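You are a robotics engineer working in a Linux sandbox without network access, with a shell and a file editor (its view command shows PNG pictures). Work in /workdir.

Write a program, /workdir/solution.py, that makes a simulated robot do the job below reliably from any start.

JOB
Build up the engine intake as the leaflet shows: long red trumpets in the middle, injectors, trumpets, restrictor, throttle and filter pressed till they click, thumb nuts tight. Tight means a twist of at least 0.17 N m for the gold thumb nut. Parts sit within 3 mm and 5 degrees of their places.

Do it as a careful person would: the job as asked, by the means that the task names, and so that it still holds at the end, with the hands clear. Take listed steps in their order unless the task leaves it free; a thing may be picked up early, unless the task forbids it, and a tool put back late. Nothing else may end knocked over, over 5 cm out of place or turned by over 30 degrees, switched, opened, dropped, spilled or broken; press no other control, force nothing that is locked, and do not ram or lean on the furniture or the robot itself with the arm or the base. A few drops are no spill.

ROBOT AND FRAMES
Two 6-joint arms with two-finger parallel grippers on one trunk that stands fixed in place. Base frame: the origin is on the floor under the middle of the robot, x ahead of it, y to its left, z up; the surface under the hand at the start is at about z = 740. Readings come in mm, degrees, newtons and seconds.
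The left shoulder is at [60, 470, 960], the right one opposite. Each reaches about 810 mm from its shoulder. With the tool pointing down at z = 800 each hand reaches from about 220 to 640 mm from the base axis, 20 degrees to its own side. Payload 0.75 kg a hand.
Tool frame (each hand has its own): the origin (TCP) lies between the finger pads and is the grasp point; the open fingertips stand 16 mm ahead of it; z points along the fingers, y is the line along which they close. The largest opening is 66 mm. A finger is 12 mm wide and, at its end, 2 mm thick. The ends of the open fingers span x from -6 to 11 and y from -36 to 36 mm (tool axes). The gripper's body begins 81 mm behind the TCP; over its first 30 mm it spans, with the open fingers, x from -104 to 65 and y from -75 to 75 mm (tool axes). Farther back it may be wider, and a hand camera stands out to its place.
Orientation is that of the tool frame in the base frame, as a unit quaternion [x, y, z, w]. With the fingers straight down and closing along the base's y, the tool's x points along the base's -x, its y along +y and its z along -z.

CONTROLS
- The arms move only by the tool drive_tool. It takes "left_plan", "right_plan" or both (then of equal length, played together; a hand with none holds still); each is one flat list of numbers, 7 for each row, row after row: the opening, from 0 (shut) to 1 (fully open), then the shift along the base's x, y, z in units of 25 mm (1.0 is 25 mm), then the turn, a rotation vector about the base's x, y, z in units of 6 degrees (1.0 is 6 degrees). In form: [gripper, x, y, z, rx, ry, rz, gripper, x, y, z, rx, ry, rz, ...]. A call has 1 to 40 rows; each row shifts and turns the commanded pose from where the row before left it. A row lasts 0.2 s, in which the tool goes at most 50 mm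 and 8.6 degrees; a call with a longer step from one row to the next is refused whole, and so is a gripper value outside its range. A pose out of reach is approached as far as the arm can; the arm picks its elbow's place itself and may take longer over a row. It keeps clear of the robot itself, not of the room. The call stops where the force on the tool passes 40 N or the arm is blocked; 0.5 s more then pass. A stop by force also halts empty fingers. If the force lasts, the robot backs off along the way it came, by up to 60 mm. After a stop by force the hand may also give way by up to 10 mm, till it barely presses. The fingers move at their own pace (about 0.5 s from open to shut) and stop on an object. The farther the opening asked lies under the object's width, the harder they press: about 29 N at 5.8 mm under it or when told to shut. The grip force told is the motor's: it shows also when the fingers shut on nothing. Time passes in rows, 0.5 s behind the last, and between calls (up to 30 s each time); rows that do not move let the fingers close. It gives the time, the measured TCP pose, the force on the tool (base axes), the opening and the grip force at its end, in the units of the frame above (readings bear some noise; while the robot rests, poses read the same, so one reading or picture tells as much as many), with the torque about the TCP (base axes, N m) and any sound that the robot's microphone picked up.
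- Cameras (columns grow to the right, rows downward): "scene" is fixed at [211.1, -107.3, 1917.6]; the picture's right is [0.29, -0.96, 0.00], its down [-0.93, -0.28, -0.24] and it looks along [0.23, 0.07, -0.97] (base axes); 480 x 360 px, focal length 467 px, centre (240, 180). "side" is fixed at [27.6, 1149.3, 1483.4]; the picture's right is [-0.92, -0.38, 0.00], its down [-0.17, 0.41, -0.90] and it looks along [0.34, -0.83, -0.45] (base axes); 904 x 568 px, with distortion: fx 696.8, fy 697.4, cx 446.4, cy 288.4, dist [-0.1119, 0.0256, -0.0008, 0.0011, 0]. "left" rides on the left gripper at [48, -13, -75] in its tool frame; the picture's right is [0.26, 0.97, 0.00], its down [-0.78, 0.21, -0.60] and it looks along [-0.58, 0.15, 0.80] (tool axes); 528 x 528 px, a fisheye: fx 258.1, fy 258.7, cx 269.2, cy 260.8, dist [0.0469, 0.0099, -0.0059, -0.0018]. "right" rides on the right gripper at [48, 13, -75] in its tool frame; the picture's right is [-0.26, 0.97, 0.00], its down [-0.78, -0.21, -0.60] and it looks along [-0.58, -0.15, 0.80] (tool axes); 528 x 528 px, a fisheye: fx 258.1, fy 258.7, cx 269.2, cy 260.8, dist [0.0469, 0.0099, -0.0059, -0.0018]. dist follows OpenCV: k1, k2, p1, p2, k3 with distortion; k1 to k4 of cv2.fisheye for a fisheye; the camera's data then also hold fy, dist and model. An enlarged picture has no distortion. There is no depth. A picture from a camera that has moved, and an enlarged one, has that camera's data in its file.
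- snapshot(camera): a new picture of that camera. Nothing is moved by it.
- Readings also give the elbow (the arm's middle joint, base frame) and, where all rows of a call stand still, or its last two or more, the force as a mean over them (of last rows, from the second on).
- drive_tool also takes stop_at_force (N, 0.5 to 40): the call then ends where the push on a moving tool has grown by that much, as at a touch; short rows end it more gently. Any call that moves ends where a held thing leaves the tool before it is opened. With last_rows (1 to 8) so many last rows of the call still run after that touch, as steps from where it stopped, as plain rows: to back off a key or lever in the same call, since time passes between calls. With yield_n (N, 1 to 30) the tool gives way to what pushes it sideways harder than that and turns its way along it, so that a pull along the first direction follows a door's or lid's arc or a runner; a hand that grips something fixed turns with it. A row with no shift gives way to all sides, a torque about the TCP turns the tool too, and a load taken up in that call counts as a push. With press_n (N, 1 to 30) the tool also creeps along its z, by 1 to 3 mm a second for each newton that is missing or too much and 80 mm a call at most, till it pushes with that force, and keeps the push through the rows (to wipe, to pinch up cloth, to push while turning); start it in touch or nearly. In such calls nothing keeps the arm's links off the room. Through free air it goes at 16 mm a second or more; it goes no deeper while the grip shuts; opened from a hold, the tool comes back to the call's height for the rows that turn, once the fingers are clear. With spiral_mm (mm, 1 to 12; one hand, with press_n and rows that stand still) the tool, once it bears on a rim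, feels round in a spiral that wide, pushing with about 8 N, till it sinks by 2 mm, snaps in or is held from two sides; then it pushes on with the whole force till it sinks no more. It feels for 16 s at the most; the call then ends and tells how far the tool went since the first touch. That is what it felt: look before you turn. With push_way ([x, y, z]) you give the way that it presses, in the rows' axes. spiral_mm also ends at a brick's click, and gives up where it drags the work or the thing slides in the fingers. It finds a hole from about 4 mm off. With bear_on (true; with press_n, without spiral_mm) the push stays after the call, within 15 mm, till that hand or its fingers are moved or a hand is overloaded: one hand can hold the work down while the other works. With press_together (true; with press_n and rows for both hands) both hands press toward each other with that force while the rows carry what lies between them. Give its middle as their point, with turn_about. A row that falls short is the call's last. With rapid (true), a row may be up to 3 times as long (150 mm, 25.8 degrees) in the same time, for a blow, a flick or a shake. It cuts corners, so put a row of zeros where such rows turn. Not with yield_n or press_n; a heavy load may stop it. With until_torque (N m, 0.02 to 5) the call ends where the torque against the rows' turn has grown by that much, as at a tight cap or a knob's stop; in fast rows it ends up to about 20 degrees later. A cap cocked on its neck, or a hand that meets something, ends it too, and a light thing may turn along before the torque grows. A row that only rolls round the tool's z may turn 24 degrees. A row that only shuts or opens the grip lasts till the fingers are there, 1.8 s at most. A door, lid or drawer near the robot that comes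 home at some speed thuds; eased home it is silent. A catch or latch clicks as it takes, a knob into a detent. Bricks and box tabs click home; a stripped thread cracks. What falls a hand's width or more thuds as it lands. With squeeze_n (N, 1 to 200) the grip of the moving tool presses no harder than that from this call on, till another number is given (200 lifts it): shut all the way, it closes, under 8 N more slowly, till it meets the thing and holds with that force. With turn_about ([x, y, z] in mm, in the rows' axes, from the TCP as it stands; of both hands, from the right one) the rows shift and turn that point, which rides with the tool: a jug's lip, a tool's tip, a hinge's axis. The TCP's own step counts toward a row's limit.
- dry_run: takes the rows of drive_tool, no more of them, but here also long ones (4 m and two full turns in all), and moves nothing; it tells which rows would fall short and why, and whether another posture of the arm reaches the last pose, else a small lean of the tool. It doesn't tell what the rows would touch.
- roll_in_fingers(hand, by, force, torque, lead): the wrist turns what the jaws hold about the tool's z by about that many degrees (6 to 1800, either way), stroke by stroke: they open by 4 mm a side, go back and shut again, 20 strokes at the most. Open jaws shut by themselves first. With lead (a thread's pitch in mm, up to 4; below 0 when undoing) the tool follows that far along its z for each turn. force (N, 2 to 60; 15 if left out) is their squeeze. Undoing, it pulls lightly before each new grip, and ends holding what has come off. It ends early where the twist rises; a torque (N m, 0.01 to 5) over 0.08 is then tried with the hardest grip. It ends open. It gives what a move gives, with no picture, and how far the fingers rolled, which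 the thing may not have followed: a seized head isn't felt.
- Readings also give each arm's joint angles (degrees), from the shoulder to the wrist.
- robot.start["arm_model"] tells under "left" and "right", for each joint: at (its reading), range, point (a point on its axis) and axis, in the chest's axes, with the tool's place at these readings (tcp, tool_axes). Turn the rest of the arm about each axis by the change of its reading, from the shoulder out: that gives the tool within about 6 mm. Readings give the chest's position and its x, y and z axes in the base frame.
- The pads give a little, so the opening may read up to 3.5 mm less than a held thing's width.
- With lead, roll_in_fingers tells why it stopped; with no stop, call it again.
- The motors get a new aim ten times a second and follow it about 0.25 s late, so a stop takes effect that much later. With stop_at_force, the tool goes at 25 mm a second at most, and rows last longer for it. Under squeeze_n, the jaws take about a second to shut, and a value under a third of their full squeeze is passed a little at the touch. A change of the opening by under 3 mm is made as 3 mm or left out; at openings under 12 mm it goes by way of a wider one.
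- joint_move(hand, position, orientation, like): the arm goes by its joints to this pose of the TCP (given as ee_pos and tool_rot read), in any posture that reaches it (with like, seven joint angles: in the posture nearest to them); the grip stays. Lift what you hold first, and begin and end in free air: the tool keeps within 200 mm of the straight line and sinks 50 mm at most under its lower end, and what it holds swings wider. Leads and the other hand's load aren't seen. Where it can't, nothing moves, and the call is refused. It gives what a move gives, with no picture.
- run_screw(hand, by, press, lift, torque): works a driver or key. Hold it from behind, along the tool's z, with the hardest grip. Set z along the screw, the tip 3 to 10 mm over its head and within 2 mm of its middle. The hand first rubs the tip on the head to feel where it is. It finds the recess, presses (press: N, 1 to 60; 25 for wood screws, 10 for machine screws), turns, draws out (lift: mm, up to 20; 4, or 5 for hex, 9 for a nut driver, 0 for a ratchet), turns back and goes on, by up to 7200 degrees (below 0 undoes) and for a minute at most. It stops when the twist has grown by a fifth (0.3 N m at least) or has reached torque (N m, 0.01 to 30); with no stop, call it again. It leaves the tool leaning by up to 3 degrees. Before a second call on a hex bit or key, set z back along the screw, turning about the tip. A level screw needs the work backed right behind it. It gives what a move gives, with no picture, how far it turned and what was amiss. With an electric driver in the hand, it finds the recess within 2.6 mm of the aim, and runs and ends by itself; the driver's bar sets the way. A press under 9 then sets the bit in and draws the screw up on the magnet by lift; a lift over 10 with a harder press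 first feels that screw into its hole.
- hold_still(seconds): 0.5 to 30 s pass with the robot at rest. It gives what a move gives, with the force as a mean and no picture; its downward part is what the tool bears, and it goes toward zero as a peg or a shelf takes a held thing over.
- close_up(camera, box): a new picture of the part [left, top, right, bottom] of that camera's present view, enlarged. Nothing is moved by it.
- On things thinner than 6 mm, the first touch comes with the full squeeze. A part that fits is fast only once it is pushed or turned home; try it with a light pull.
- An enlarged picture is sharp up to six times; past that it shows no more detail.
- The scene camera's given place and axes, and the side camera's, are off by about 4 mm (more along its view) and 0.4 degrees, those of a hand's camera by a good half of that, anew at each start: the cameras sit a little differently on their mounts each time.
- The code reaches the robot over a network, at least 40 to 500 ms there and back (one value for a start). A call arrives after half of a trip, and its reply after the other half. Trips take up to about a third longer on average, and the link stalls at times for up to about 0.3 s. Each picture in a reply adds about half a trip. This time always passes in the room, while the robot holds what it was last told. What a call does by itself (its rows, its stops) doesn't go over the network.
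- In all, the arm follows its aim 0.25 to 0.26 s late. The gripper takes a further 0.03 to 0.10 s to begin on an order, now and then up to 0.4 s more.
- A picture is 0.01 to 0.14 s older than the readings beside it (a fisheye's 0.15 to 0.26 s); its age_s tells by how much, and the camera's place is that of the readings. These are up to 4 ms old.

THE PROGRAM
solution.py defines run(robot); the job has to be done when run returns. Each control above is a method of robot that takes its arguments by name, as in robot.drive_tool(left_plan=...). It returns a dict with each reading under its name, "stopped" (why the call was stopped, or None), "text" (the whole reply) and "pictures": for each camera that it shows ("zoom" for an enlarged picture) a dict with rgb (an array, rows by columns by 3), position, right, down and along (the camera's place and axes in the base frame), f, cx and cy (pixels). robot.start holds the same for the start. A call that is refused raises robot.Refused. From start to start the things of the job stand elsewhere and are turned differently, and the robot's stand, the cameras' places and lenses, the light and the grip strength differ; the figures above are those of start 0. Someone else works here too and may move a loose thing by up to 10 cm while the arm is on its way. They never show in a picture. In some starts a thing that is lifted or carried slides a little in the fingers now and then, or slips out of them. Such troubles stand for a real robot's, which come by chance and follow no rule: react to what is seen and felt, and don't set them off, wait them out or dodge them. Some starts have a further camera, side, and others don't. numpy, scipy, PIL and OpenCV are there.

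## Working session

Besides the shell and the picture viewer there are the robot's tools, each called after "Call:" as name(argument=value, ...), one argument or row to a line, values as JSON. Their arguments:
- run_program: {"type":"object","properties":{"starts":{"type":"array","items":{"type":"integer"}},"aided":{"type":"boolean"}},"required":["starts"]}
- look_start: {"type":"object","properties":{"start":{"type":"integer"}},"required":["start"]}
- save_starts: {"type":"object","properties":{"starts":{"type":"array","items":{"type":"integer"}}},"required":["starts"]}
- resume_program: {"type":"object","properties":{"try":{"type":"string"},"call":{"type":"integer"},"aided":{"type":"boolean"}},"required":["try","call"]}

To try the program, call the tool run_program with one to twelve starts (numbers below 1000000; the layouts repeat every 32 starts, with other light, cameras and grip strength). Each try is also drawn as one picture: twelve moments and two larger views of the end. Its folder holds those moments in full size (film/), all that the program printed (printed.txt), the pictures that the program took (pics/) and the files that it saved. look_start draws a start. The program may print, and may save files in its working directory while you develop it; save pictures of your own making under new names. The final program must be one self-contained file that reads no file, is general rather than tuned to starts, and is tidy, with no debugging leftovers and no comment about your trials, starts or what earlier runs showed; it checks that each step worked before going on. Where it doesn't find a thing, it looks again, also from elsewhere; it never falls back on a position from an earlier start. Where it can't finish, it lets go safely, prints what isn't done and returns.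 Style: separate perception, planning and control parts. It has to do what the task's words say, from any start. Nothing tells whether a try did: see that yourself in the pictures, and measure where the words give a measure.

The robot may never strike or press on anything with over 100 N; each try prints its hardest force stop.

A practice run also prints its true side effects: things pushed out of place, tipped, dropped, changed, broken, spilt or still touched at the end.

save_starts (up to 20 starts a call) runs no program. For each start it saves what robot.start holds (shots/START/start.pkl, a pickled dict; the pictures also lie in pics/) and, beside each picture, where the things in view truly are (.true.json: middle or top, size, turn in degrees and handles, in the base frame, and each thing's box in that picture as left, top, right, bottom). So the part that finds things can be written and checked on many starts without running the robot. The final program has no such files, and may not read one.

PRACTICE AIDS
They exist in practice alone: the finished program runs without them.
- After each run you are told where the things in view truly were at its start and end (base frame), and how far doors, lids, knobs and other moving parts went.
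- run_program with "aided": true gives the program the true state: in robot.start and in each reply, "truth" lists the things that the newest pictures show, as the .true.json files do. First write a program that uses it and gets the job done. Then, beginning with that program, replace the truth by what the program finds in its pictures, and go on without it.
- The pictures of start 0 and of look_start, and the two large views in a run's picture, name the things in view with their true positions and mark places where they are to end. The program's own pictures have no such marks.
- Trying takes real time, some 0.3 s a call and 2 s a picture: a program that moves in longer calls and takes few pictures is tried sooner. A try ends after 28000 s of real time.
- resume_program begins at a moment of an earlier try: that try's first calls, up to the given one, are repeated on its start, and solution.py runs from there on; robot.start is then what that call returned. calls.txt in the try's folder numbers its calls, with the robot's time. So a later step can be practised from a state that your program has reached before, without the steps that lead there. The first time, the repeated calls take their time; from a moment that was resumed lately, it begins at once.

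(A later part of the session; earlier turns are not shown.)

```bash
cd /workdir; cat src/d_vision.py src/e_survey.py
```

```text
# ======================================================================================
# Perception: pictures and the fitting of shapes to their edges
# ======================================================================================
class View:
    """A picture with its lens; T is the camera's pose."""

    def __init__(self, rgb, T, focal, centre, fisheye=None):
        self.rgb, self.T, self.fisheye = rgb, T, fisheye
        self.focal, self.centre = np.array(focal, float), np.array(centre, float)
        self.size = np.array(rgb.shape[1::-1])
        self._slopes, self._fields = None, {}

    @classmethod
    def of(cls, picture):
        """The view of a picture as the robot gives it."""
        axes = Rotation.from_matrix(np.c_[picture["right"], picture["down"], picture["along"]]).as_matrix()
        fisheye = np.array(picture["dist"]) if picture.get("model") == "fisheye" else None
        centre = np.array([picture["cx"], picture["cy"]]) - (0.5 if fisheye is None else 0.0)
        return cls(picture["rgb"], pose(axes, picture["position"]), (picture["f"], picture.get("fy", picture["f"])), centre, fisheye)

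    def shrunk(self, factor):
        size = np.round(self.size * factor).astype(int)
        scale = size / self.size
        return View(cv2.resize(self.rgb, tuple(size), interpolation=cv2.INTER_AREA), self.T, self.focal * scale,
                    (self.centre + 0.5) * scale - 0.5, self.fisheye)

    def matrix(self):
        return np.array([[self.focal[0], 0, self.centre[0]], [0, self.focal[1], self.centre[1]], [0, 0, 1]])

    def pixels(self, P):
        """Where points in the camera's frame show."""
        if self.fisheye is None:
            return P[..., :2] / np.maximum(P[..., 2:], 1e-3) * self.focal + self.centre
        r = length(P[..., :2]) + 1e-9
        angle = np.minimum(np.arctan2(r, P[..., 2]), 1.4)
        bent = angle * np.polyval(np.r_[self.fisheye[::-1], 1], angle ** 2)
        return P[..., :2] * (bent / r)[..., None] * self.focal + self.centre

    def project(self, points):
        return self.pixels(apply(inv(self.T), points))

    def contains(self, uv, margin=5):
        inside = ((uv > margin) & (uv < self.size - 1 - margin)).all(-1)
        if self.fisheye is not None:
            inside &= length((uv - self.centre) / self.focal) < 1.11
        return inside

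    def sampled(self, image, uv):
        u, v = np.clip(np.round(uv).astype(int), 0, self.size - 1).T
        return image[v, u]

    def slopes(self):
        """The gradient of the light along u and along v, and the gain that makes it a contrast."""
        if self._slopes is None:
            light = cv2.GaussianBlur(((self.rgb.astype(np.float32) + 6) / 128) ** 2.2, (0, 0), 0.8)
            level = cv2.GaussianBlur(light.mean(2), (0, 0), 3.0)[..., None]
            grey = light.mean(2, keepdims=True)
            light = grey + 1.4 * (light - grey)
            self._slopes = [cv2.Scharr(light, cv2.CV_32F, 1 - k, k) / 32 for k in (0, 1)] + [58 * level ** -0.7]
        return self._slopes

    def field(self, blur):
        """Edge strength (0 to 1) times exp(2i * the direction of the edge's normal)."""
        if 0 not in self._fields:
            du, dv, gain = self.slopes()
            du, dv = du * gain, dv * gain
            uu, vv, uv = (du * du).mean(2), (dv * dv).mean(2), (du * dv).mean(2)
            self._fields[0] = np.dstack([uu - vv, 2 * uv]) / (uu + vv + EDGE_CONTRAST ** 2)[..., None]
        if blur not in self._fields:
            self._fields[blur] = cv2.GaussianBlur(self._fields[0], (0, 0), blur)
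        return self._fields[blur].view(np.complex64)[..., 0]


EDGE_CONTRAST, SPIN_SEARCH = 3.0, 24 * DEG
SIGHT_STEPS = np.r_[0.8, 1.6, np.arange(2.5, 30, 1.6), np.arange(30, 200, 3.0)]


def unhidden(points, eye, bodies):
    """Which points can be seen from the eye."""
    rays = eye - points
    far = length(rays)
    way = points[:, None] + (rays / far[:, None])[:, None] * np.minimum(SIGHT_STEPS, far[:, None] - 5)[..., None]
    seen = np.ones(len(points), bool)
    for body in bodies:
        if seen.any():
            seen[seen] = body.distance(way[seen], 0.0).min(1) > -0.25
    return seen


class Fit:
    """A shape fitted to a picture. T is its pose, support the share of its edges that lie on
    edges of the picture, and info the inverse covariance of T in the frame of the search."""

    def __init__(self, T, support=0.0, count=0, info=np.zeros((6, 6)), twist=np.zeros(6)):
        self.T, self.support, self.count, self.info, self.twist = T, support, count, info, twist


class EdgeFitter:
    """Finds the pose of solids near a guess. The pose may differ from the guess by a twist in
    the frame `pivot`, with the standard deviations `sigma`."""

    def __init__(self, view, solids, guess, sigma, pivot=None, hiders=(), riders=(), step=None, keep=None):
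        self.view, self.solids, self.guess, self.sigma = view, solids, guess, np.maximum(sigma, 1e-6)
        self.pivot = guess if pivot is None else pivot
        self.hiders, self.riders, self.keep = list(hiders), riders, keep
        self.step = step or 3.5 * length(view.T[:3, 3] - guess[:3, 3]) / view.focal[0]

    def pose_at(self, twist):
        return self.pivot @ nudge(twist) @ inv(self.pivot) @ self.guess

    def sample(self, twist):
        """Picks the edge points that show at this twist; tells whether there are enough."""
        T, eye = self.pose_at(twist), self.view.T[:3, 3]
        found = [e for solid in self.solids for e in solid.edges(apply(inv(T), eye), self.step)]
        points, tangents = (np.vstack(part) for part in zip(*found))
        world = apply(T, points)
        shown = self.view.contains(self.view.project(world))
        if self.keep is not None:
            shown &= self.keep(world)
        carried = [Body(body.solids, T @ inv(self.guess) @ body.T) for body in self.riders]
        shown[shown] = unhidden(world[shown], eye, self.hiders + [Body(self.solids, T)] + carried)
        self.points, self.tangents = points[shown], tangents[shown]
        return len(self.points) >= 8

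    def image(self, twist):
        """The pixels of the edge points, their normals, and the pixels' change per sigma."""
        to_camera = inv(self.view.T)
        local = apply(inv(self.pivot) @ self.guess, self.points)
        at = lambda t, P: self.view.pixels(apply(to_camera @ self.pivot @ nudge(t), P))
        uv = at(twist, local)
        along = at(twist, local + 0.1 * self.tangents @ (inv(self.pivot) @ self.guess)[:3, :3].T) - uv
        normals = np.c_[along[:, 1], -along[:, 0]] / (length(along)[:, None] + 1e-9)
        change = np.stack([(at(twist + 1e-3 * s, local) - uv) * 1e3 for s in np.diag(self.sigma)], -1)
        return uv, normals, change

    def candidates(self, twist, reach, blur, count):
        """The best-scoring twists on a grid; reach is in pixels, or None for the whole prior."""
        uv, normals, change = self.image(twist)
        thin = np.linspace(0, len(uv) - 1, min(len(uv), 260)).astype(int)
        uv, normals, change = uv[thin], normals[thin], change[thin]
        across = np.einsum("nk,nkj->nj", normals, change)
        ways = np.linalg.svd(across, full_matrices=False)[2]
        gains = ((across @ ways.T) ** 4).mean(0) ** 0.25
        spans = 2.6 * gains if reach is None else np.minimum(2.6 * gains, reach)
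        while np.prod(2 * np.floor(spans / (1.4 * blur) + 0.4) + 1) > 16000:
            blur = round(blur * 1.25, 1)
        ticks = [np.arange(-n, n + 1) * 1.4 * blur / g for n, g in zip(np.floor(spans / (1.4 * blur) + 0.4), gains + 1e-9)]
        grid = np.stack(np.meshgrid(*ticks), -1).reshape(-1, 6) @ ways
        grid = grid[length(grid + twist / self.sigma) < max(3.4, length(twist / self.sigma) + 0.1)]
        u, v = (np.clip((uv[:, k] + 0.5 + grid @ change[:, k].T).astype(int), 0, self.view.size[k] - 1) for k in (0, 1))
        turn = ((normals[:, 0] - 1j * normals[:, 1]) ** 2).astype(np.complex64)
        score = (self.view.field(blur)[v, u] @ turn).real / len(uv)
        score *= np.exp(-0.012 * ((grid + twist / self.sigma) ** 2).sum(1))
        best = []
        for _ in range(count):
            k = score.argmax()
            if np.isfinite(score[k]):
                best.append(twist + grid[k] * self.sigma)
                score[length((grid - grid[k]) @ ways.T * gains) < 2.5 * blur] = -np.inf
        return best, blur

    def offsets(self, uv, normals, window):
        """For each point the distance along its normal to the likeliest edge, and its weight."""
        t = np.arange(-2.5 * window - 1, 2.5 * window + 1.01, 0.5)
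        where = (uv[:, None] + t[:, None] * normals[:, None]).astype(np.float32)
        du, dv, gain = (cv2.remap(s, where, None, cv2.INTER_CUBIC) for s in self.view.slopes())
        across = length(du * normals[:, None, :1] + dv * normals[:, None, 1:]) / np.sqrt(3)
        along = length(du * normals[:, None, 1:] - dv * normals[:, None, :1]) / np.sqrt(3)
        middle = across[:, 1:-1]
        peak = (middle >= across[:, :-2]) & (middle > across[:, 2:]) & (middle > 1.8 * along[:, 1:-1])
        contrast = np.abs(middle * gain[:, 1:-1])
        strength = peak * contrast ** 2 / (contrast ** 2 + EDGE_CONTRAST ** 2)
        k = (strength * contrast ** 0.3 * np.exp(-0.5 * (t[1:-1] / window) ** 2)).argmax(1)
        rows = np.arange(len(uv))
        a, b, c = (across[rows, k + j] for j in range(3))
        return t[k + 1] + 0.25 * np.clip((a - c) / np.minimum(a - 2 * b + c, -1e-6), -1, 1), strength[rows, k]

    def polish(self, twist, windows):
        for window in windows:
            uv, normals, change = self.image(twist)
            gap, strength = self.offsets(uv, normals, window)
            J = np.einsum("nk,nkj->nj", normals, change)
            now, move = twist / self.sigma, np.zeros(6)
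            for _ in range(3):
                miss = gap - J @ move
                weight = strength / (1 + (miss / (0.6 * window)) ** 2) ** 2
                weight *= min(0.5, 120 / len(uv)) / window ** 2
                info = J.T @ (weight[:, None] * J)
                move = np.linalg.solve(info + np.eye(6), J.T @ (weight * gap) - now)
            twist = twist + move * self.sigma
        support = np.mean(strength * np.exp(-0.5 * (miss / 0.8) ** 2))
        return Fit(self.pose_at(twist), support, len(uv), info / np.outer(self.sigma, self.sigma), twist)

    def run(self, tries=4):
        if not self.sample(np.zeros(6)):
            return Fit(self.guess)
        merit = lambda fit: fit.support * np.exp(-0.012 * length(fit.twist / self.sigma) ** 2)
        starts, first_blur = self.candidates(np.zeros(6), None, 1.5, tries)
        fits = []
        for twist in starts:
            blur = first_blur
            if not self.sample(twist):
                continue
            while blur > 1.5:
                (twist,), blur = self.candidates(twist, 1.3 * blur, max(1.5, round(blur / 2, 1)), 1)
            fits.append(self.polish(twist, (2.0, 1.5, 1.0)))
        if not fits or not self.sample(max(fits, key=merit).twist):
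            return Fit(self.guess)
        best = self.polish(max(fits, key=merit).twist, (1.0,))
        if tries > 1:
            _, ways = np.linalg.eigh(best.info * np.outer(self.sigma, self.sigma))
            across = np.einsum("nk,nkj->nj", *self.image(best.twist)[1:])
            for way in ways.T:
                size = 4.0 / (np.abs(across @ way).max() + 1e-9)
                for step in (-size, size) if size < 2.5 else ():
                    best = max(best, self.polish(best.twist + step * way * self.sigma, (2.0, 1.5, 1.0)), key=merit)
        return self.polish(best.twist, (1.0, 0.8)) if self.sample(best.twist) else Fit(self.guess)


def best_turn(view, kind, T, hiders, span=np.pi):
    """A pose turned about its axis, by up to `span`, to where the black lug on the round body of the kind
    meets the most edges and the least light. Other kinds keep their pose."""
    if kind not in (INJECTOR, THROTTLE):
        return T
    body, lug, *rest = kind.solids
    turns = np.arange(-round(span / (3 * DEG)), round(span / (3 * DEG)) + 1) * 3 * DEG
    edges, light = np.where(turns == 0, 1e-3, 0), np.full(len(turns), np.inf)
    for k, turn in enumerate(turns):
        fitter = EdgeFitter(view, [lug, *rest], spun(T, turn), np.zeros(6), hiders=[Body([body], T), *hiders], step=1.0)
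        if fitter.sample(np.zeros(6)):
            uv, normals, _ = fitter.image(np.zeros(6))
            edges[k] = (view.sampled(view.field(1.5), uv) @ (normals[:, 0] - 1j * normals[:, 1]) ** 2).real / np.sqrt(len(uv))
            inside = 0.75 * fitter.points[lug.distance(fitter.points) < 0.1] + 0.125 * (lug.low + lug.high)
            if len(inside) > 12:
                light[k] = view.sampled(view.rgb, view.project(apply(fitter.guess, inside))).max(1).mean() + 5
    light[np.isinf(light)] = min(light.min(), 255)
    return spun(T, turns[np.argmax(edges / light * np.where(turns == 0, 1.15, 1))])


def spin_doubt(kind):
    """By how many degrees a thing may be turned about its axis from where it is thought to be."""
    return 5 if kind in (INJECTOR, THROTTLE, NUT) else 1.5 if kind.period else 0


def best(fits):
    return max(fits, key=lambda fit: fit.support, default=Fit(None))


def fit_resting(view, kind, guess, shift, tilt_deg, hiders, body_only=False, tries=4):
    """Fits a thing that stands or lies within about `shift` (x, y, z) of a guess."""
    solids, spin = (kind.solids[:1], 0) if body_only else (kind.solids, spin_doubt(kind))
    turns = (tilt_deg, tilt_deg, spin) if abs(guess[2, 2]) > 0.7 else (spin, 4, 2 * shift[0])
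    pivot = upright(*apply(guess, kind.middle), np.arctan2(guess[1, 2], guess[0, 2]))
    fit = EdgeFitter(view, solids, guess, spread(shift, turns), pivot, hiders).run(tries)
    return fit if body_only else Fit(best_turn(view, kind, fit.T, hiders, SPIN_SEARCH), fit.support)


def fit_any_spin(view, kind, guess, shift, tilt_deg, hiders):
    """Like fit_resting, for a thing that may be turned about its axis by any angle."""
    if kind in (INJECTOR, THROTTLE):
        guess = best_turn(view, kind, fit_resting(view, kind, guess, shift, tilt_deg, hiders, True).T, hiders)
    return fit_resting(view, kind, guess, shift, tilt_deg, hiders)


# ======================================================================================
# Perception: the table as the scene camera shows it
# ======================================================================================
WORK_AREA = np.array([[200.0, -600.0], [820.0, 600.0]])
LOOKING_DOWN = np.array([[0.0, -1.0, 0.0], [-1.0, 0.0, 0.0], [0.0, 0.0, -1.0]])


def painted(rgb, paint):
    """Which pixels have a hue in the given range and at least the given saturation."""
    hue, saturation, _ = cv2.split(cv2.cvtColor(rgb.astype(np.float32) / 255, cv2.COLOR_RGB2HSV))
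    return ((hue - paint[0]) % 360 <= paint[1] - paint[0]) & (saturation >= paint[2])


def plan_view(tiles, mm_per_pixel=0.8):
    """Joins enlarged pictures of one camera into a picture that looks straight down."""
    T = pose(LOOKING_DOWN, tiles[0].T[:3, 3])
    focal = (T[2, 3] - TABLE_Z) / mm_per_pixel
    spanned = apply(inv(T), [(*corner, TABLE_Z + z) for corner in WORK_AREA for z in (0, 80)])
    spanned = spanned[:, :2] / spanned[:, 2:] * focal
    width, height = np.ptp(spanned, axis=0).astype(int) // 2 * 2
    view = View(np.zeros((height, width, 3), np.uint8), T, (focal, focal), -spanned.min(0))
    for tile in tiles:
        warp = tile.matrix() @ tile.T[:3, :3].T @ LOOKING_DOWN @ np.linalg.inv(view.matrix())
        warped = lambda image, how: cv2.warpPerspective(image, warp, (width, height), flags=how | cv2.WARP_INVERSE_MAP)
        inside = warped(np.pad(np.ones(tile.size[::-1] - 4, np.uint8), 2), cv2.INTER_NEAREST) > 0
        view.rgb[inside] = warped(tile.rgb, cv2.INTER_CUBIC)[inside]
    return view


class Survey:
    """Finds things that stand on the table in a picture that looks straight down."""

    def __init__(self, view):
        self.view = view
        self.field = view.field(2.0)[::2, ::2]
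        self.colours = cv2.GaussianBlur(view.rgb, (0, 0), 0.8)[::2, ::2]
        red, green, blue = cv2.split(cv2.GaussianBlur(view.rgb, (0, 0), 1.2).astype(np.float32) + 1)
        greenness = (2 * green - red - blue) / (red + green + blue)
        self.greenness = greenness / np.median(greenness[green > 1])
        top = cv2.morphologyEx(np.uint8(self.greenness[::2, ::2] > 0.6), cv2.MORPH_OPEN, np.ones((9, 9), np.uint8))
        outline = max(cv2.findContours(top, cv2.RETR_EXTERNAL, cv2.CHAIN_APPROX_SIMPLE)[0], key=cv2.contourArea)
        self.table = cv2.fillConvexPoly(np.zeros_like(top), cv2.convexHull(outline), 1)

    def on_table(self, cell, height=0.0):
        """The point at a height above the table that shows in a cell."""
        ray = LOOKING_DOWN @ np.r_[(2 * np.array(cell) - self.view.centre) / self.view.focal, 1]
        return self.view.T[:3, 3] + ray * (self.view.T[2, 3] - TABLE_Z - height)

    def table_top(self):
        corners = np.array([self.on_table(cell)[:2] for cell in cv2.convexHull(cv2.findNonZero(self.table))[:, 0]])
        return Slab(corners[ConvexHull(corners).vertices], -1000, 3000)

    def clear_of(self, bodies):
        """Which cells show the table and none of the bodies."""
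        clear = self.table.copy()
        for body in bodies:
            for corners in body.corners():
                cv2.fillConvexPoly(clear, cv2.convexHull((self.view.project(corners) / 2).astype(np.int32)), 0)
        return clear

    def stencil(self, kind, yaw):
        """The edges of the kind's face, as they would show in the field, and the area within them."""
        below = upright(*self.view.T[:2, 3], TABLE_Z, yaw)
        points, tangents = (np.vstack(a) for a in zip(*[e for s in kind.solids for e in s.edges(1000 * UP, 1.4)]))
        level = np.abs(points[:, 2] - kind.face) < 1
        cells = np.round((self.view.project(apply(below, points[level])) - self.view.centre) / 2).astype(int)
        along = tangents[level] @ below[:3, :3].T @ LOOKING_DOWN
        half = np.abs(cells).max(0)
        edges, area = np.zeros(2 * half[::-1] + 1, np.complex64), np.zeros(2 * half[::-1] + 1, np.float32)
        np.add.at(edges, tuple((cells + half).T[::-1]), (along[:, 1] - 1j * along[:, 0]) ** 2 / len(cells))
        cv2.fillConvexPoly(area, cv2.convexHull((cells + half).astype(np.int32)), 1)
        return edges, area / area.sum()

    def guesses(self, kind, known, most):
        """The poses at which the kind's face fits best."""
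        slide = lambda image, stencil: cv2.filter2D(np.float32(image), -1, np.float32(stencil), borderType=cv2.BORDER_CONSTANT)
        yaws = np.arange(-90, 90, 3) * DEG if kind.period == np.pi else np.arange(-8, 9, 2) * DEG if kind is JIG else [0.0]
        colour = None if kind.paint is None else painted(self.colours, kind.paint)
        scores = []
        for yaw in yaws:
            edges, area = self.stencil(kind, yaw)
            score = slide(self.field.real, edges.real) + slide(self.field.imag, edges.imag)
            scores.append(score if colour is None else score * np.minimum(slide(colour, area) * 3, 1))
        score, turn = np.max(scores, 0) * self.clear_of(known), np.argmax(scores, 0)
        for _ in range(most):
            row, column = np.unravel_index(score.argmax(), score.shape)
            if score[row, column] < 0.08:
                break
            yield upright(*self.on_table((column, row), kind.face)[:2], TABLE_Z, yaws[turn[row, column]])
            cv2.circle(score, (int(column), int(row)), int(kind.high[0]), 0, -1)

    def ground(self, cell, known):
        """The height above the table of what would show in a cell."""
        heights = np.arange(200.0, 0, -1)
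        ray = np.array([self.on_table(cell, height) for height in heights])
        return max(heights[np.min([body.distance(ray, 1.0) for body in known], 0) < 0], default=0.0)

    def patches(self, kind, known):
        """Where a thing would rest that accounts for a patch of its colour or, if it has none, of any but the table's."""
        shown = self.greenness[::2, ::2] < 0.6 if kind.paint is None else painted(self.colours, kind.paint)
        beneath = () if kind.paint is None else (JIG, RACK) if kind is INJECTOR else (JIG,)
        shown = np.uint8(shown) & self.clear_of([thing for thing in known if thing.kind not in beneath])
        _, _, sizes, middles = cv2.connectedComponentsWithStats(cv2.morphologyEx(shown, cv2.MORPH_OPEN, np.ones((3, 3), np.uint8)))
        shares = sizes[1:, cv2.CC_STAT_AREA] * 1.6 ** 2 / (2 * kind.high[0] * kind.height)
        for k in [k for k in np.argsort(np.abs(np.log(shares))) if 0.2 < shares[k] < 4][:4]:
            level = self.ground(middles[k + 1], known)
            yield np.r_[self.on_table(middles[k + 1], level + min(kind.height / 2, kind.high[0]))[:2], TABLE_Z + level]

    def toppled(self, kind, known):
        """Fits of a kind that lies or stands on its head."""
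        postures = [pose(rot_z(yaw)) @ kind.lying for yaw in np.arange(0, 360, 20) * DEG] + [kind.flipped] * (kind not in (PILLAR, INJECTOR))
        for point in self.patches(kind, known):
            rough = best(fit_resting(self.view, kind, shifted(T, point), (4, 4, 1), 1, known, True, 2) for T in postures)
            fit = fit_any_spin(self.view, kind, rough.T, (1.5, 1.5, 1), 1, known)
            yield Fit(fit.T, fit.support * (0.88 if fit.T[2, 2] < -0.7 else 1.15))

    def find(self, kind, known, count, astray=False, phantoms=()):
        """Up to `count` things of a kind that are not among the known ones; only those astray may have toppled.
        A find counts for less where phantoms, finds that came to nothing, were before."""
        sigma = spread((2, 2, 0.5), (0, 0, 1.5 if kind.high[1] > 100 else 0))
        guesses = free_slots(known) if kind is INJECTOR else list(self.guesses(kind, known, count + 3))
        if astray and kind.lying is not None and kind is not INJECTOR:
            guesses += [pose(p=point) for point in self.patches(kind, known)]
        fits = [EdgeFitter(self.view, kind.solids, guess, sigma, hiders=known).run(1) for guess in guesses]
        if astray and kind.lying is not None:
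            fits += self.toppled(kind, known)
        trust = lambda fit: fit.support * 0.8 ** sum(map(Thing(kind, fit.T).coincides, phantoms))
        found = []
        for fit in sorted(fits, key=trust, reverse=True):
            thing = Thing(kind, fit.T, astray)
            if len(found) < count and trust(fit) > 0.3 and all(length(thing.middle - other.middle) > 1.5 * kind.high[0] for other in found):
                found.append(Thing(kind, best_turn(self.view, kind, fit.T, []), astray) if kind is THROTTLE else thing)
        return found

    def shows(self, thing, others):
        """Whether a thing is still where it was."""
        return fit_resting(self.view, thing.kind, thing.T, (2.5, 2.5, 0.5), 0.3, others, tries=2).support > 0.3

    def find_leaflet(self, jig):
        """The leaflet is fitted to the border of the green table top, so that its print doesn't count."""
        grey = np.clip((self.greenness - 0.45) * 400, 0, 120) + 60
        view = View(np.dstack([grey] * 3).astype(np.uint8), self.view.T, self.view.focal, self.view.centre)
        shown = lambda points: (points[:, 0] < WORK_AREA[1, 0] - 10) & (points[:, 2] < TABLE_Z + 150)
        fit = EdgeFitter(view, LEAFLET.solids, jig.T @ pose(p=(150, 0, 0)), spread((35, 35, 0.5), (0, 0, 7)), keep=shown).run(6)
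        return Thing(LEAFLET, fit.T)
```

```bash
cd /workdir; cat src/ee_bench.py src/g_arm.py
```

```text
# ======================================================================================
# Perception: what is where
# ======================================================================================
LOOSE_KINDS = (RAIL, RACK, COVER, INJECTOR, SHORT, LONG, RESTRICTOR, NUT, FILTER, THROTTLE, PILLAR)
SEEN, SURE = 0.36, 0.5   # the support of a fit that counts, and of one that needs no second look


def squashed(kind, across, share):
    """The solids of a kind, narrowed in one direction to a share of their width."""
    return [Laid(solid, pose(np.eye(3) - max(1 - share, 0) * np.outer(across, across))) for solid in kind.solids]


def best_fit(fit_near, guess):
    """Fits a thing near a guess; where that is poor, also near the outcome of a wider search."""
    fit = fit_near(guess, 1)
    return fit if fit.support > SURE else best([fit, fit_near(fit_near(guess, 3).T, 1)])


class Bench:
    """What is known of the things on the table, and the looks that keep it up to date."""

    def __init__(self, robot):
        self.robot = robot
        self.things, self.phantoms, self.jig, self.table = [], [], None, None

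    def others(self, *left_out):
        return [thing for thing in self.things if thing not in left_out]

    def loose(self, kind):
        return [thing for thing in self.things if thing.kind is kind and thing.seat is None]

    def occupant(self, seat):
        return next((thing for thing in self.things if thing.seat is seat), None)

    def scene_view(self):
        whole = View.of(self.robot.start["pictures"]["scene"])
        tile = whole.size / 3 + 2
        area = whole.project(np.array([(x, y, TABLE_Z) for x in np.arange(220, 800, 20) for y in np.arange(-540, 541, 20)], float))
        tiles = []
        for corner in itertools.product(*[np.linspace(0, size - side, 3) for size, side in zip(whole.size, tile)]):
            if ((area > corner) & (area < corner + tile)).all(1).any():
                box = [float(v) for v in (*corner, *(corner + tile))]
                tiles.append(View.of(self.robot.close_up(camera="scene", box=box)["pictures"]["zoom"]))
        return plan_view(tiles)

    def missing(self, kind):
        return kind.count - sum(thing.kind is kind for thing in self.things)

    def forget(self, thing):
        self.things = self.others(thing)
        if thing.astray:
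            self.phantoms.append(thing)

    def survey(self):
        """Brings what is known up to date by the scene camera. The arms have to be out of the way."""
        survey = Survey(self.scene_view())
        self.things = [thing for thing in self.things
                       if thing.kind not in LOOSE_KINDS or thing.seat or survey.shows(thing, self.others(thing))]
        self.add_missing(survey)

    def survey_from(self, arm):
        """Looks for what is missing with a hand's camera."""
        camera = arm.calibration.camera(arm.q)
        self.add_missing(Survey(plan_view([arm.look(apply(camera, (0, 0, 100)), 64)[0]])))

    def add_missing(self, survey):
        astray = self.jig is not None
        if self.jig is None:
            self.jig = next(iter(survey.find(JIG, [], 1)), None)
            if self.jig is None:
                return
            self.table = survey.table_top()
            self.things = [self.jig, survey.find_leaflet(self.jig), Thing(STAND, upright(0, 0, TABLE_Z))]
        for kind in LOOSE_KINDS:
            if self.missing(kind):
                self.things += survey.find(kind, self.things, self.missing(kind), astray, self.phantoms)

    def sight_jig(self, arm, shift, turn_deg):
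        """Learns from a look at the jig where the hand truly is."""
        view, q = arm.look()
        tool = arm.calibration.tool(q)
        hiders = [fingers(tool, arm.opening)] + self.others(self.jig)
        fit = EdgeFitter(view, JIG.solids, self.jig.T, spread(shift, turn_deg), pivot=tool, hiders=hiders, step=2.0).run(5)
        if fit.support > SEEN:
            arm.calibration.learn(q, fit, self.jig.T)

    def look_at(self, arm, thing, margin, around=None):
        """A picture of a thing that the hand is above, or of a spot on it, and the bodies that may hide it."""
        kind = thing.kind
        view, q = arm.look(thing.middle, length(kind.high - kind.low) / 2 + margin) if around is None else arm.look(around, margin)
        return view, [fingers(arm.calibration.tool(q), arm.opening)] + self.others(thing)

    def inspect(self, arm, thing, shift, tilt_deg, around=None):
        """Fits a thing that the hand is above. Against the table, the throttle's knob is looked for all round."""
        view, hiders = self.look_at(arm, thing, 2.5 * shift if around is None else 45, around)
        fit = fit_any_spin if thing.kind is THROTTLE and thing.T[2, 3] < TABLE_Z + 5 else fit_resting
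        return fit(view, thing.kind, thing.T, (shift, shift, 2), tilt_deg, hiders)

    def check_loose(self, arm, thing):
        """Looks where a thing is that the hand is about to take and, if it is astray, which end is which."""
        kind = thing.kind
        if thing.astray and kind.lying is not None:
            view, hiders = self.look_at(arm, thing, 12)
            guesses = [thing.T] if kind is PILLAR or kind is INJECTOR and standing(thing.T) else [thing.T, thing.T @ kind.flipped]
            fit = best(fit_any_spin(view, kind, T, (4, 4, 2), 1, hiders) for T in guesses)
        else:
            fit = self.inspect(arm, thing, 4, 0.3)
        if fit.support < SEEN:
            self.forget(thing)
            raise Mishap(f"the {kind.name} is not where it was")
        thing.T, thing.astray = fit.T, False

    def find_load(self, arm):
        """Looks how the load lies in the fingers; tells whether it shows there."""
        kind = arm.load.kind

        def fit_near(guess, doubt):
            view, q = arm.look(apply(arm.tool @ guess, kind.middle), length(kind.high - kind.low) / 2 + 6 * doubt)
            tool = arm.calibration.tool(q)
            solids = squashed(kind, guess[1, :3], (arm.opening + 0.8) / arm.grip.width) if kind.soft else kind.solids
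            hiders = [fingers(tool, arm.opening)] + self.others(arm.load)
            fit = EdgeFitter(view, solids, tool @ guess, spread((2, 1, 2), (1.5, 3, spin_doubt(kind))) * doubt,
                             pivot=tool @ pose(rot_y(np.arctan2(guess[0, 2], guess[2, 2])), PINCH), hiders=hiders).run()
            return Fit(inv(tool) @ best_turn(view, kind, fit.T, hiders, SPIN_SEARCH), fit.support)

        fit = best_fit(fit_near, arm.in_tool)
        if fit.support > SEEN:
            arm.in_tool, arm.load.T = fit.T, arm.tool @ fit.T
        return fit.support > SEEN

    def check_load(self, arm):
        if not self.find_load(arm):
            raise Mishap(f"the {arm.load.kind.name} doesn't show in the fingers")

    def find_seat(self, arm, seat):
        """Where a seat is, after a look at the part that takes it."""
        goal = self.jig.T @ seat.T
        for host in (thing for thing in self.things if thing.kind is seat.host):
            mouth = (0, 0, host.kind.height)
            fit = self.inspect(arm, host, 1.5, 0.3, apply(host.T, mouth))
            if fit.support > SEEN:
                goal = shifted(goal, apply(fit.T, mouth) - apply(self.jig.T @ host.seat.T, mouth))
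        return goal

    def check_seated(self, arm, part):
        """Looks at a part that was set on the jig; returns how far it stands above its seat. One that
        fails this twice running counts as loose again."""
        goal = self.jig.T @ part.seat.T
        for doubt in (1, 2):
            fit = self.inspect(arm, part, 1.2 * doubt, 0.6 * doubt)
            off = inv(goal) @ fit.T
            if fit.support > SEEN and length(off[:2, 3]) < 3.5 and off[2, 3] < part.seat.rest + 3.5 and tilt_of(off) < 4 * DEG:
                part.T, part.astray = upright(*fit.T[:3, 3], yaw_of(fit.T)), False
                return off[2, 3]
        if part.astray and not part.clicked:
            part.seat = None
        part.astray = True
        raise Mishap(f"the {part.kind.name} isn't in its place")


# ======================================================================================
# Control: one arm
# ======================================================================================
ROW_SHIFT, ROW_TURN = 42.0, 7.5 * DEG
FAST_TURN = 1.5 * DEG   # a joint that ends a move with a longer row may coast on
PIXELS_PER_MM = 4.5
DITHER = np.array([0, 0, 0, 0, 0, 1.5]) * DEG
STIFFNESS = np.array([68, 265, 240, 58, 100, 18]) * 1000.0   # N mm per radian


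class Calibration:
    """Where an arm's tool and camera truly are at a reading. The numbers are the offsets of the six
    joints, the shift of the shoulder and the twist of the camera on its mount."""

    SIGMA = np.r_[np.full(6, 2.5 * DEG), 8.0, 8.0, 3.0, spread(2.5, 0.3)]
    NOISE = spread(0.35, 0.1)

    def __init__(self, shoulder, mount):
        self.shoulder, self.mount = shoulder, mount
        self.numbers, self.sightings = np.zeros(15), []

    def tool(self, q, numbers=None):
        numbers = self.numbers if numbers is None else numbers
        return shifted(tool_pose(q + numbers[:6]), self.shoulder + numbers[6:9])

    def camera(self, q, numbers=None):
        numbers = self.numbers if numbers is None else numbers
        return self.tool(q, numbers) @ self.mount @ nudge(numbers[9:])

    def joints(self, T):
        return joint_angles(shifted(T, -self.shoulder - self.numbers[6:9])) - self.numbers[:6]

    def learn(self, q, fit, true_pose):
        """Takes in a fit, made about the tool at the reading q, of a thing whose pose is known."""
        pivot = self.tool(q)
        covariance = np.linalg.inv(fit.info + np.diag(spread(30, 15) ** -2)) + np.diag(self.NOISE ** 2)
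        seen = inv(self.camera(q)) @ fit.T @ inv(true_pose) @ pivot
        self.sightings = self.sightings[-39:] + [(q, inv(pivot), seen, np.linalg.inv(np.linalg.cholesky(covariance)))]
        misses = lambda n: np.array([w @ twist_of(back @ self.camera(at, n) @ T) for at, back, T, w in self.sightings])
        for _ in range(2):
            now = misses(self.numbers)
            trust = (1 + (now ** 2).mean(1, keepdims=True) / 6) ** -0.5
            J = np.array([((misses(self.numbers + 1e-3 * s) - now) * trust).ravel() * 1e3 for s in np.diag(self.SIGMA)]).T
            self.numbers = self.numbers - self.SIGMA * np.linalg.solve(
                J.T @ J + np.eye(15), J.T @ (now * trust).ravel() + self.numbers / self.SIGMA)


def jacobian(q, spot=PINCH):
    """How a spot of the tool moves and the tool turns with each joint."""
    T = tool_pose(q)
    moved = [tool_pose(q + 1e-6 * e) for e in np.eye(6)]
    turn = lambda D: np.array([D[2, 1], D[0, 2], D[1, 0]])
    return np.array([np.r_[apply(M, spot) - apply(T, spot), turn(M[:3, :3] @ T[:3, :3].T)] for M in moved]).T * 1e6


def give(q, down):
    """How far the joints give under a force (N) that presses the pinch down."""
    return -down * jacobian(q)[2] / STIFFNESS


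def friction(q, weight):
    """How far the command must lie from the joint angles q for them to stay there with a weight (N) in
    the hand: the middle and the half width of the band in which friction holds them."""
    load, sag = 6.3 * np.sin(q[1] + ELBOW_OFFSET) + 2.4 * np.sin(q[1] + q[2]) + 1.4, give(q, weight)
    middle = -np.array([0, 0.155 * load, 0.37, 0, 0, 0]) * DEG - sag
    return middle, np.array([0.17, 0.1 * load, 0.35, 0.03, 0.03, 0.03]) * DEG + 0.55 * np.abs(sag)


class Arm:
    """Moves one arm along true poses, making up for its offsets and for the friction and the give of
    its joints. `sense` tells for each joint where in its band of friction it is (-1 to 1). In free air
    the command follows from that and from where the arm has got to; while the hand touches something
    it is kept in `command`."""

    def __init__(self, robot, name):
        self.robot, self.name = robot, name
        self.take(robot.start)
        self.shoulder = np.add(robot.start["chest position"], robot.start["arm_model"][name]["point"][1]).round()
        self.mount = inv(self.read_pose) @ View.of(robot.start["pictures"][name]).T
        self.calibration = Calibration(self.shoulder, self.mount)
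        self.sense, self.borne, self.command = np.zeros(6), 0.0, None
        self.aim_opening = FULL_OPENING
        self.load, self.grip, self.in_tool = None, None, None
        self.clicks, self.tried = 0, []

    def take(self, reply):
        read = lambda key: np.array(reply[f"{self.name}_{key}"], float)
        self.read_pose = pose(Rotation.from_quat(read("tool_rot")).as_matrix(), read("ee_pos"))
        self.force, self.moment, self.opening = read("force"), read("moment"), float(read("opening"))
        self.reply, self.stopped = reply, reply.get("stopped") or ""

    @property
    def q(self):
        return joint_angles(shifted(self.read_pose, -self.shoulder))

    @property
    def tool(self):
        return self.calibration.tool(self.q)

    def holds(self, grip):
        return abs(self.opening - grip.width + 1) < 0.22 * grip.width + 1

    def play(self, rows, **options):
        """Drives the rows; tells whether they all ran."""
        for first in range(0, len(rows), 40):
            plan = [float(number) for row in rows[first:first + 40] for number in row]
            self.take(self.robot.drive_tool(**{f"{self.name}_plan": plan}, **options))
            self.clicks += "snap" in str(self.reply.get("heard"))
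            if self.stopped:
                self.command = self.q if "now the measured one" in self.stopped else None
                break
        if self.load and not self.holds(self.grip):
            raise Mishap(f"the {self.load.kind.name} has left the fingers")
        return not self.stopped

    def still(self, count=1):
        return [[self.aim_opening / FULL_OPENING, 0, 0, 0, 0, 0, 0]] * count

    def holding_command(self, q):
        middle, band = friction(q, self.borne)
        return q + middle + band * self.sense

    def present_command(self):
        return self.holding_command(self.q) if self.command is None else self.command

    def send(self, start, commands, touching=False, rest=0, **options):
        """Takes the command through these joint angles, one to a row. The wrist follows small turns only
        along with larger ones, so the hand rolls a little to and fro in rows that hardly turn it."""
        path, rows = [start], []
        for k, q in enumerate(commands):
            turning = np.abs(q - path[-1]).max() > 3 * DEG
            path.append(q if turning else q + DITHER / 2 * (-1) ** (len(commands) - k))
        poses = [tool_pose(q) for q in [*path, commands[-1] + DITHER, commands[-1]]]
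        for A, B in zip(poses, poses[1:]):
            shift, turn = B[:3, 3] - A[:3, 3], rotvec(B[:3, :3] @ A[:3, :3].T)
            parts = int(max(length(shift) / 49.5, length(turn) / (8.5 * DEG))) + 1
            rows += [[self.aim_opening / FULL_OPENING, *shift / (25 * parts), *turn / (6 * DEG * parts)]] * parts
        self.command = commands[-1] if touching else None
        return self.play(rows + self.still(rest), **options)

    def go(self, joints, down=0.0, **options):
        """Takes the arm through these joint angles, bearing down with a force (N) on what it touches."""
        start, commands, way = self.present_command(), [], [self.q, *joints]
        self.borne = self.grip.weight if self.load else 0.0
        for last, q in zip(way, joints):
            self.sense = np.clip(self.sense + (q - last) / (0.03 * DEG), -1, 1)
            commands.append(self.holding_command(q) + give(q, down))
        ran = self.send(start, commands, **options)
        if self.command is None:
            band = friction(self.q, self.borne)[1]
            slid = (np.ptp(way, axis=0) > 1.5 * band) & (np.abs(way[-1] - way[-2]) < FAST_TURN)
            self.sense = np.where(slid, self.sense, np.clip(self.sense + (way[-1] - self.q) / band, -1, 1))
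        return ran

    def follow(self, poses, opening=None, **options):
        """Goes through poses, one to a row."""
        self.aim_opening = self.aim_opening if opening is None else opening
        return self.go([self.calibration.joints(T) for T in poses], **options)

    def slide(self, goal, step=ROW_SHIFT, **options):
        """Goes straight to a pose."""
        return self.follow(between(self.tool, goal, step), **options)

    def rise(self, height):
        return self.slide(shifted(self.tool, height * UP), 12)

    def swing(self, point, lean, heading, **options):
        """Turns the tool about the upright through a point that it pinches."""
        start = heading + wrap(heading_of(self.tool) - heading)
        headings = np.linspace(start, heading, int(abs(heading - start) / (8 * DEG)) + 2)[1:]
        return self.follow([hand_pose(point, h, lean) for h in headings], **options)

    def offset(self, goal):
        """Where the foot of the load is, seen from its goal."""
        return (self.tool @ self.in_tool)[:3, 3] - goal[:3, 3]

    def push(self, force, touch=None, rows=3):
        """Bears down with a force (N) on what the hand touches, or met at the joint angles `touch`; with no
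        force, the arm relaxes."""
        q, start = self.q if touch is None else touch, self.present_command()
        self.sense, self.borne = np.clip(give(q, force) / (0.5 * DEG), -1, 1), 0.0
        goal = self.holding_command(q) + give(q, force)
        return self.send(start, [start + (goal - start) * k / rows for k in range(1, rows + 1)], touching=True, rest=1)

    def shoulder_turn(self, q, drop):
        """The turn of the shoulder alone that lowers the pinch by `drop`."""
        return np.eye(6)[1] * -drop / jacobian(q + self.calibration.numbers[:6])[2, 1]

    def above(self, T, height):
        """The pose from which a dip by `height` leads to T."""
        q = self.calibration.joints(T)
        return self.calibration.tool(q - self.shoulder_turn(q, height))

    def dip(self, drop, **options):
        """Lowers the hand by the shoulder alone, which keeps the friction of the other joints out of its way."""
        turn, rows = self.shoulder_turn(self.q, drop), int(abs(drop) / 3) + 1
        return self.go([self.q + turn * k / rows for k in range(1, rows + 1)], **options)

    def gap_to(self, goal, across, along, spot, turn):
        """The gap between the tool and a goal, and how the joints close it. Its units are `along` for a spot of
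        the tool on the way of a dip, `across` beside that way, and `turn` for the tool's turn."""
        J, tool = jacobian(self.q + self.calibration.numbers[:6], spot), self.tool
        scale = np.diag(1 / np.r_[across, across, along, np.full(3, turn)])
        scale[:2, 2] = -J[:2, 1] / J[2, 1] / across
        return scale @ J, scale @ np.r_[apply(goal, spot) - apply(tool, spot), rotvec(goal[:3, :3] @ tool[:3, :3].T)]

    def settle(self, goal, across, along, spot=PINCH, turn=1.3 * DEG, tries=7):
        """Corrects the pose till the gap to a goal is within its units; a small gap is partly chance."""
        for _ in range(tries):
            J, gap = self.gap_to(goal, across, along, spot, turn)
            size = max(length(gap[:2]), abs(gap[2]), length(gap[3:]) / 1.5)
            if size < 1:
                return True
            self.go([self.q + self.correction(J, gap) * np.interp(size, (1, 4), (0.7, 1))])
        return False

    def creep(self, goal, spot):
        """Goes slowly to a pose close by, in touch with something."""
        step = self.correction(*self.gap_to(goal, 0.6, 1.0, spot, 1.5 * DEG))
        rows = int(length(goal[:3, 3] - self.tool[:3, 3]) / 3) + 1
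        return self.go([self.q + step * k / rows for k in range(1, rows + 1)], touching=True)

    def correction(self, J, gap):
        """The cheapest change of the joints that closes a gap. Each of the big joints brings in an error when it
        moves, above all when it turns back, so it is left alone if its part matters little."""
        options = []
        for big in itertools.product((0, 1), repeat=3):
            free = np.r_[big, 1, 1, 1]
            step = np.linalg.solve((J * free).T @ (J * free) + np.eye(6) / (6 * DEG) ** 2, (J * free).T @ gap)
            errors = free * np.array([0.04, 0.06, 0.06, 0, 0, 0]) * DEG * np.where(step * self.sense < 0, 2, 1)
            options.append((((J @ step - gap) ** 2).sum() + ((J * errors) ** 2).sum(), step))
        return min(options, key=lambda option: option[0])[1]

    def set_jaws(self, opening, squeeze=200):
        self.aim_opening = opening
        self.play(self.still(), squeeze_n=squeeze)

    def look(self, around=None, radius=np.inf):
        """A picture from the hand, enlarged to a ball about a point if that is small, and the reading it belongs to."""
        whole = View.of(self.robot.start["pictures"][self.name])
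        whole.T = self.calibration.camera(self.q)
        distance = 1.0 if around is None else length(around - whole.T[:3, 3])
        half = max(whole.focal[0] * radius / distance, 44)
        if half > 170:
            view = View.of(self.robot.snapshot(camera=self.name)["pictures"][self.name])
        else:
            middle = np.clip(whole.project(around), half, whole.size - half)
            box = [float(v) for v in np.r_[middle - half, middle + half]]
            view = View.of(self.robot.close_up(camera=self.name, box=box)["pictures"]["zoom"])
            view = view.shrunk(min(1.0, PIXELS_PER_MM * distance / view.focal[0]))
        q = joint_angles(shifted(view.T @ inv(self.mount), -self.shoulder))
        view.T = self.calibration.camera(q)
        return view, q
```

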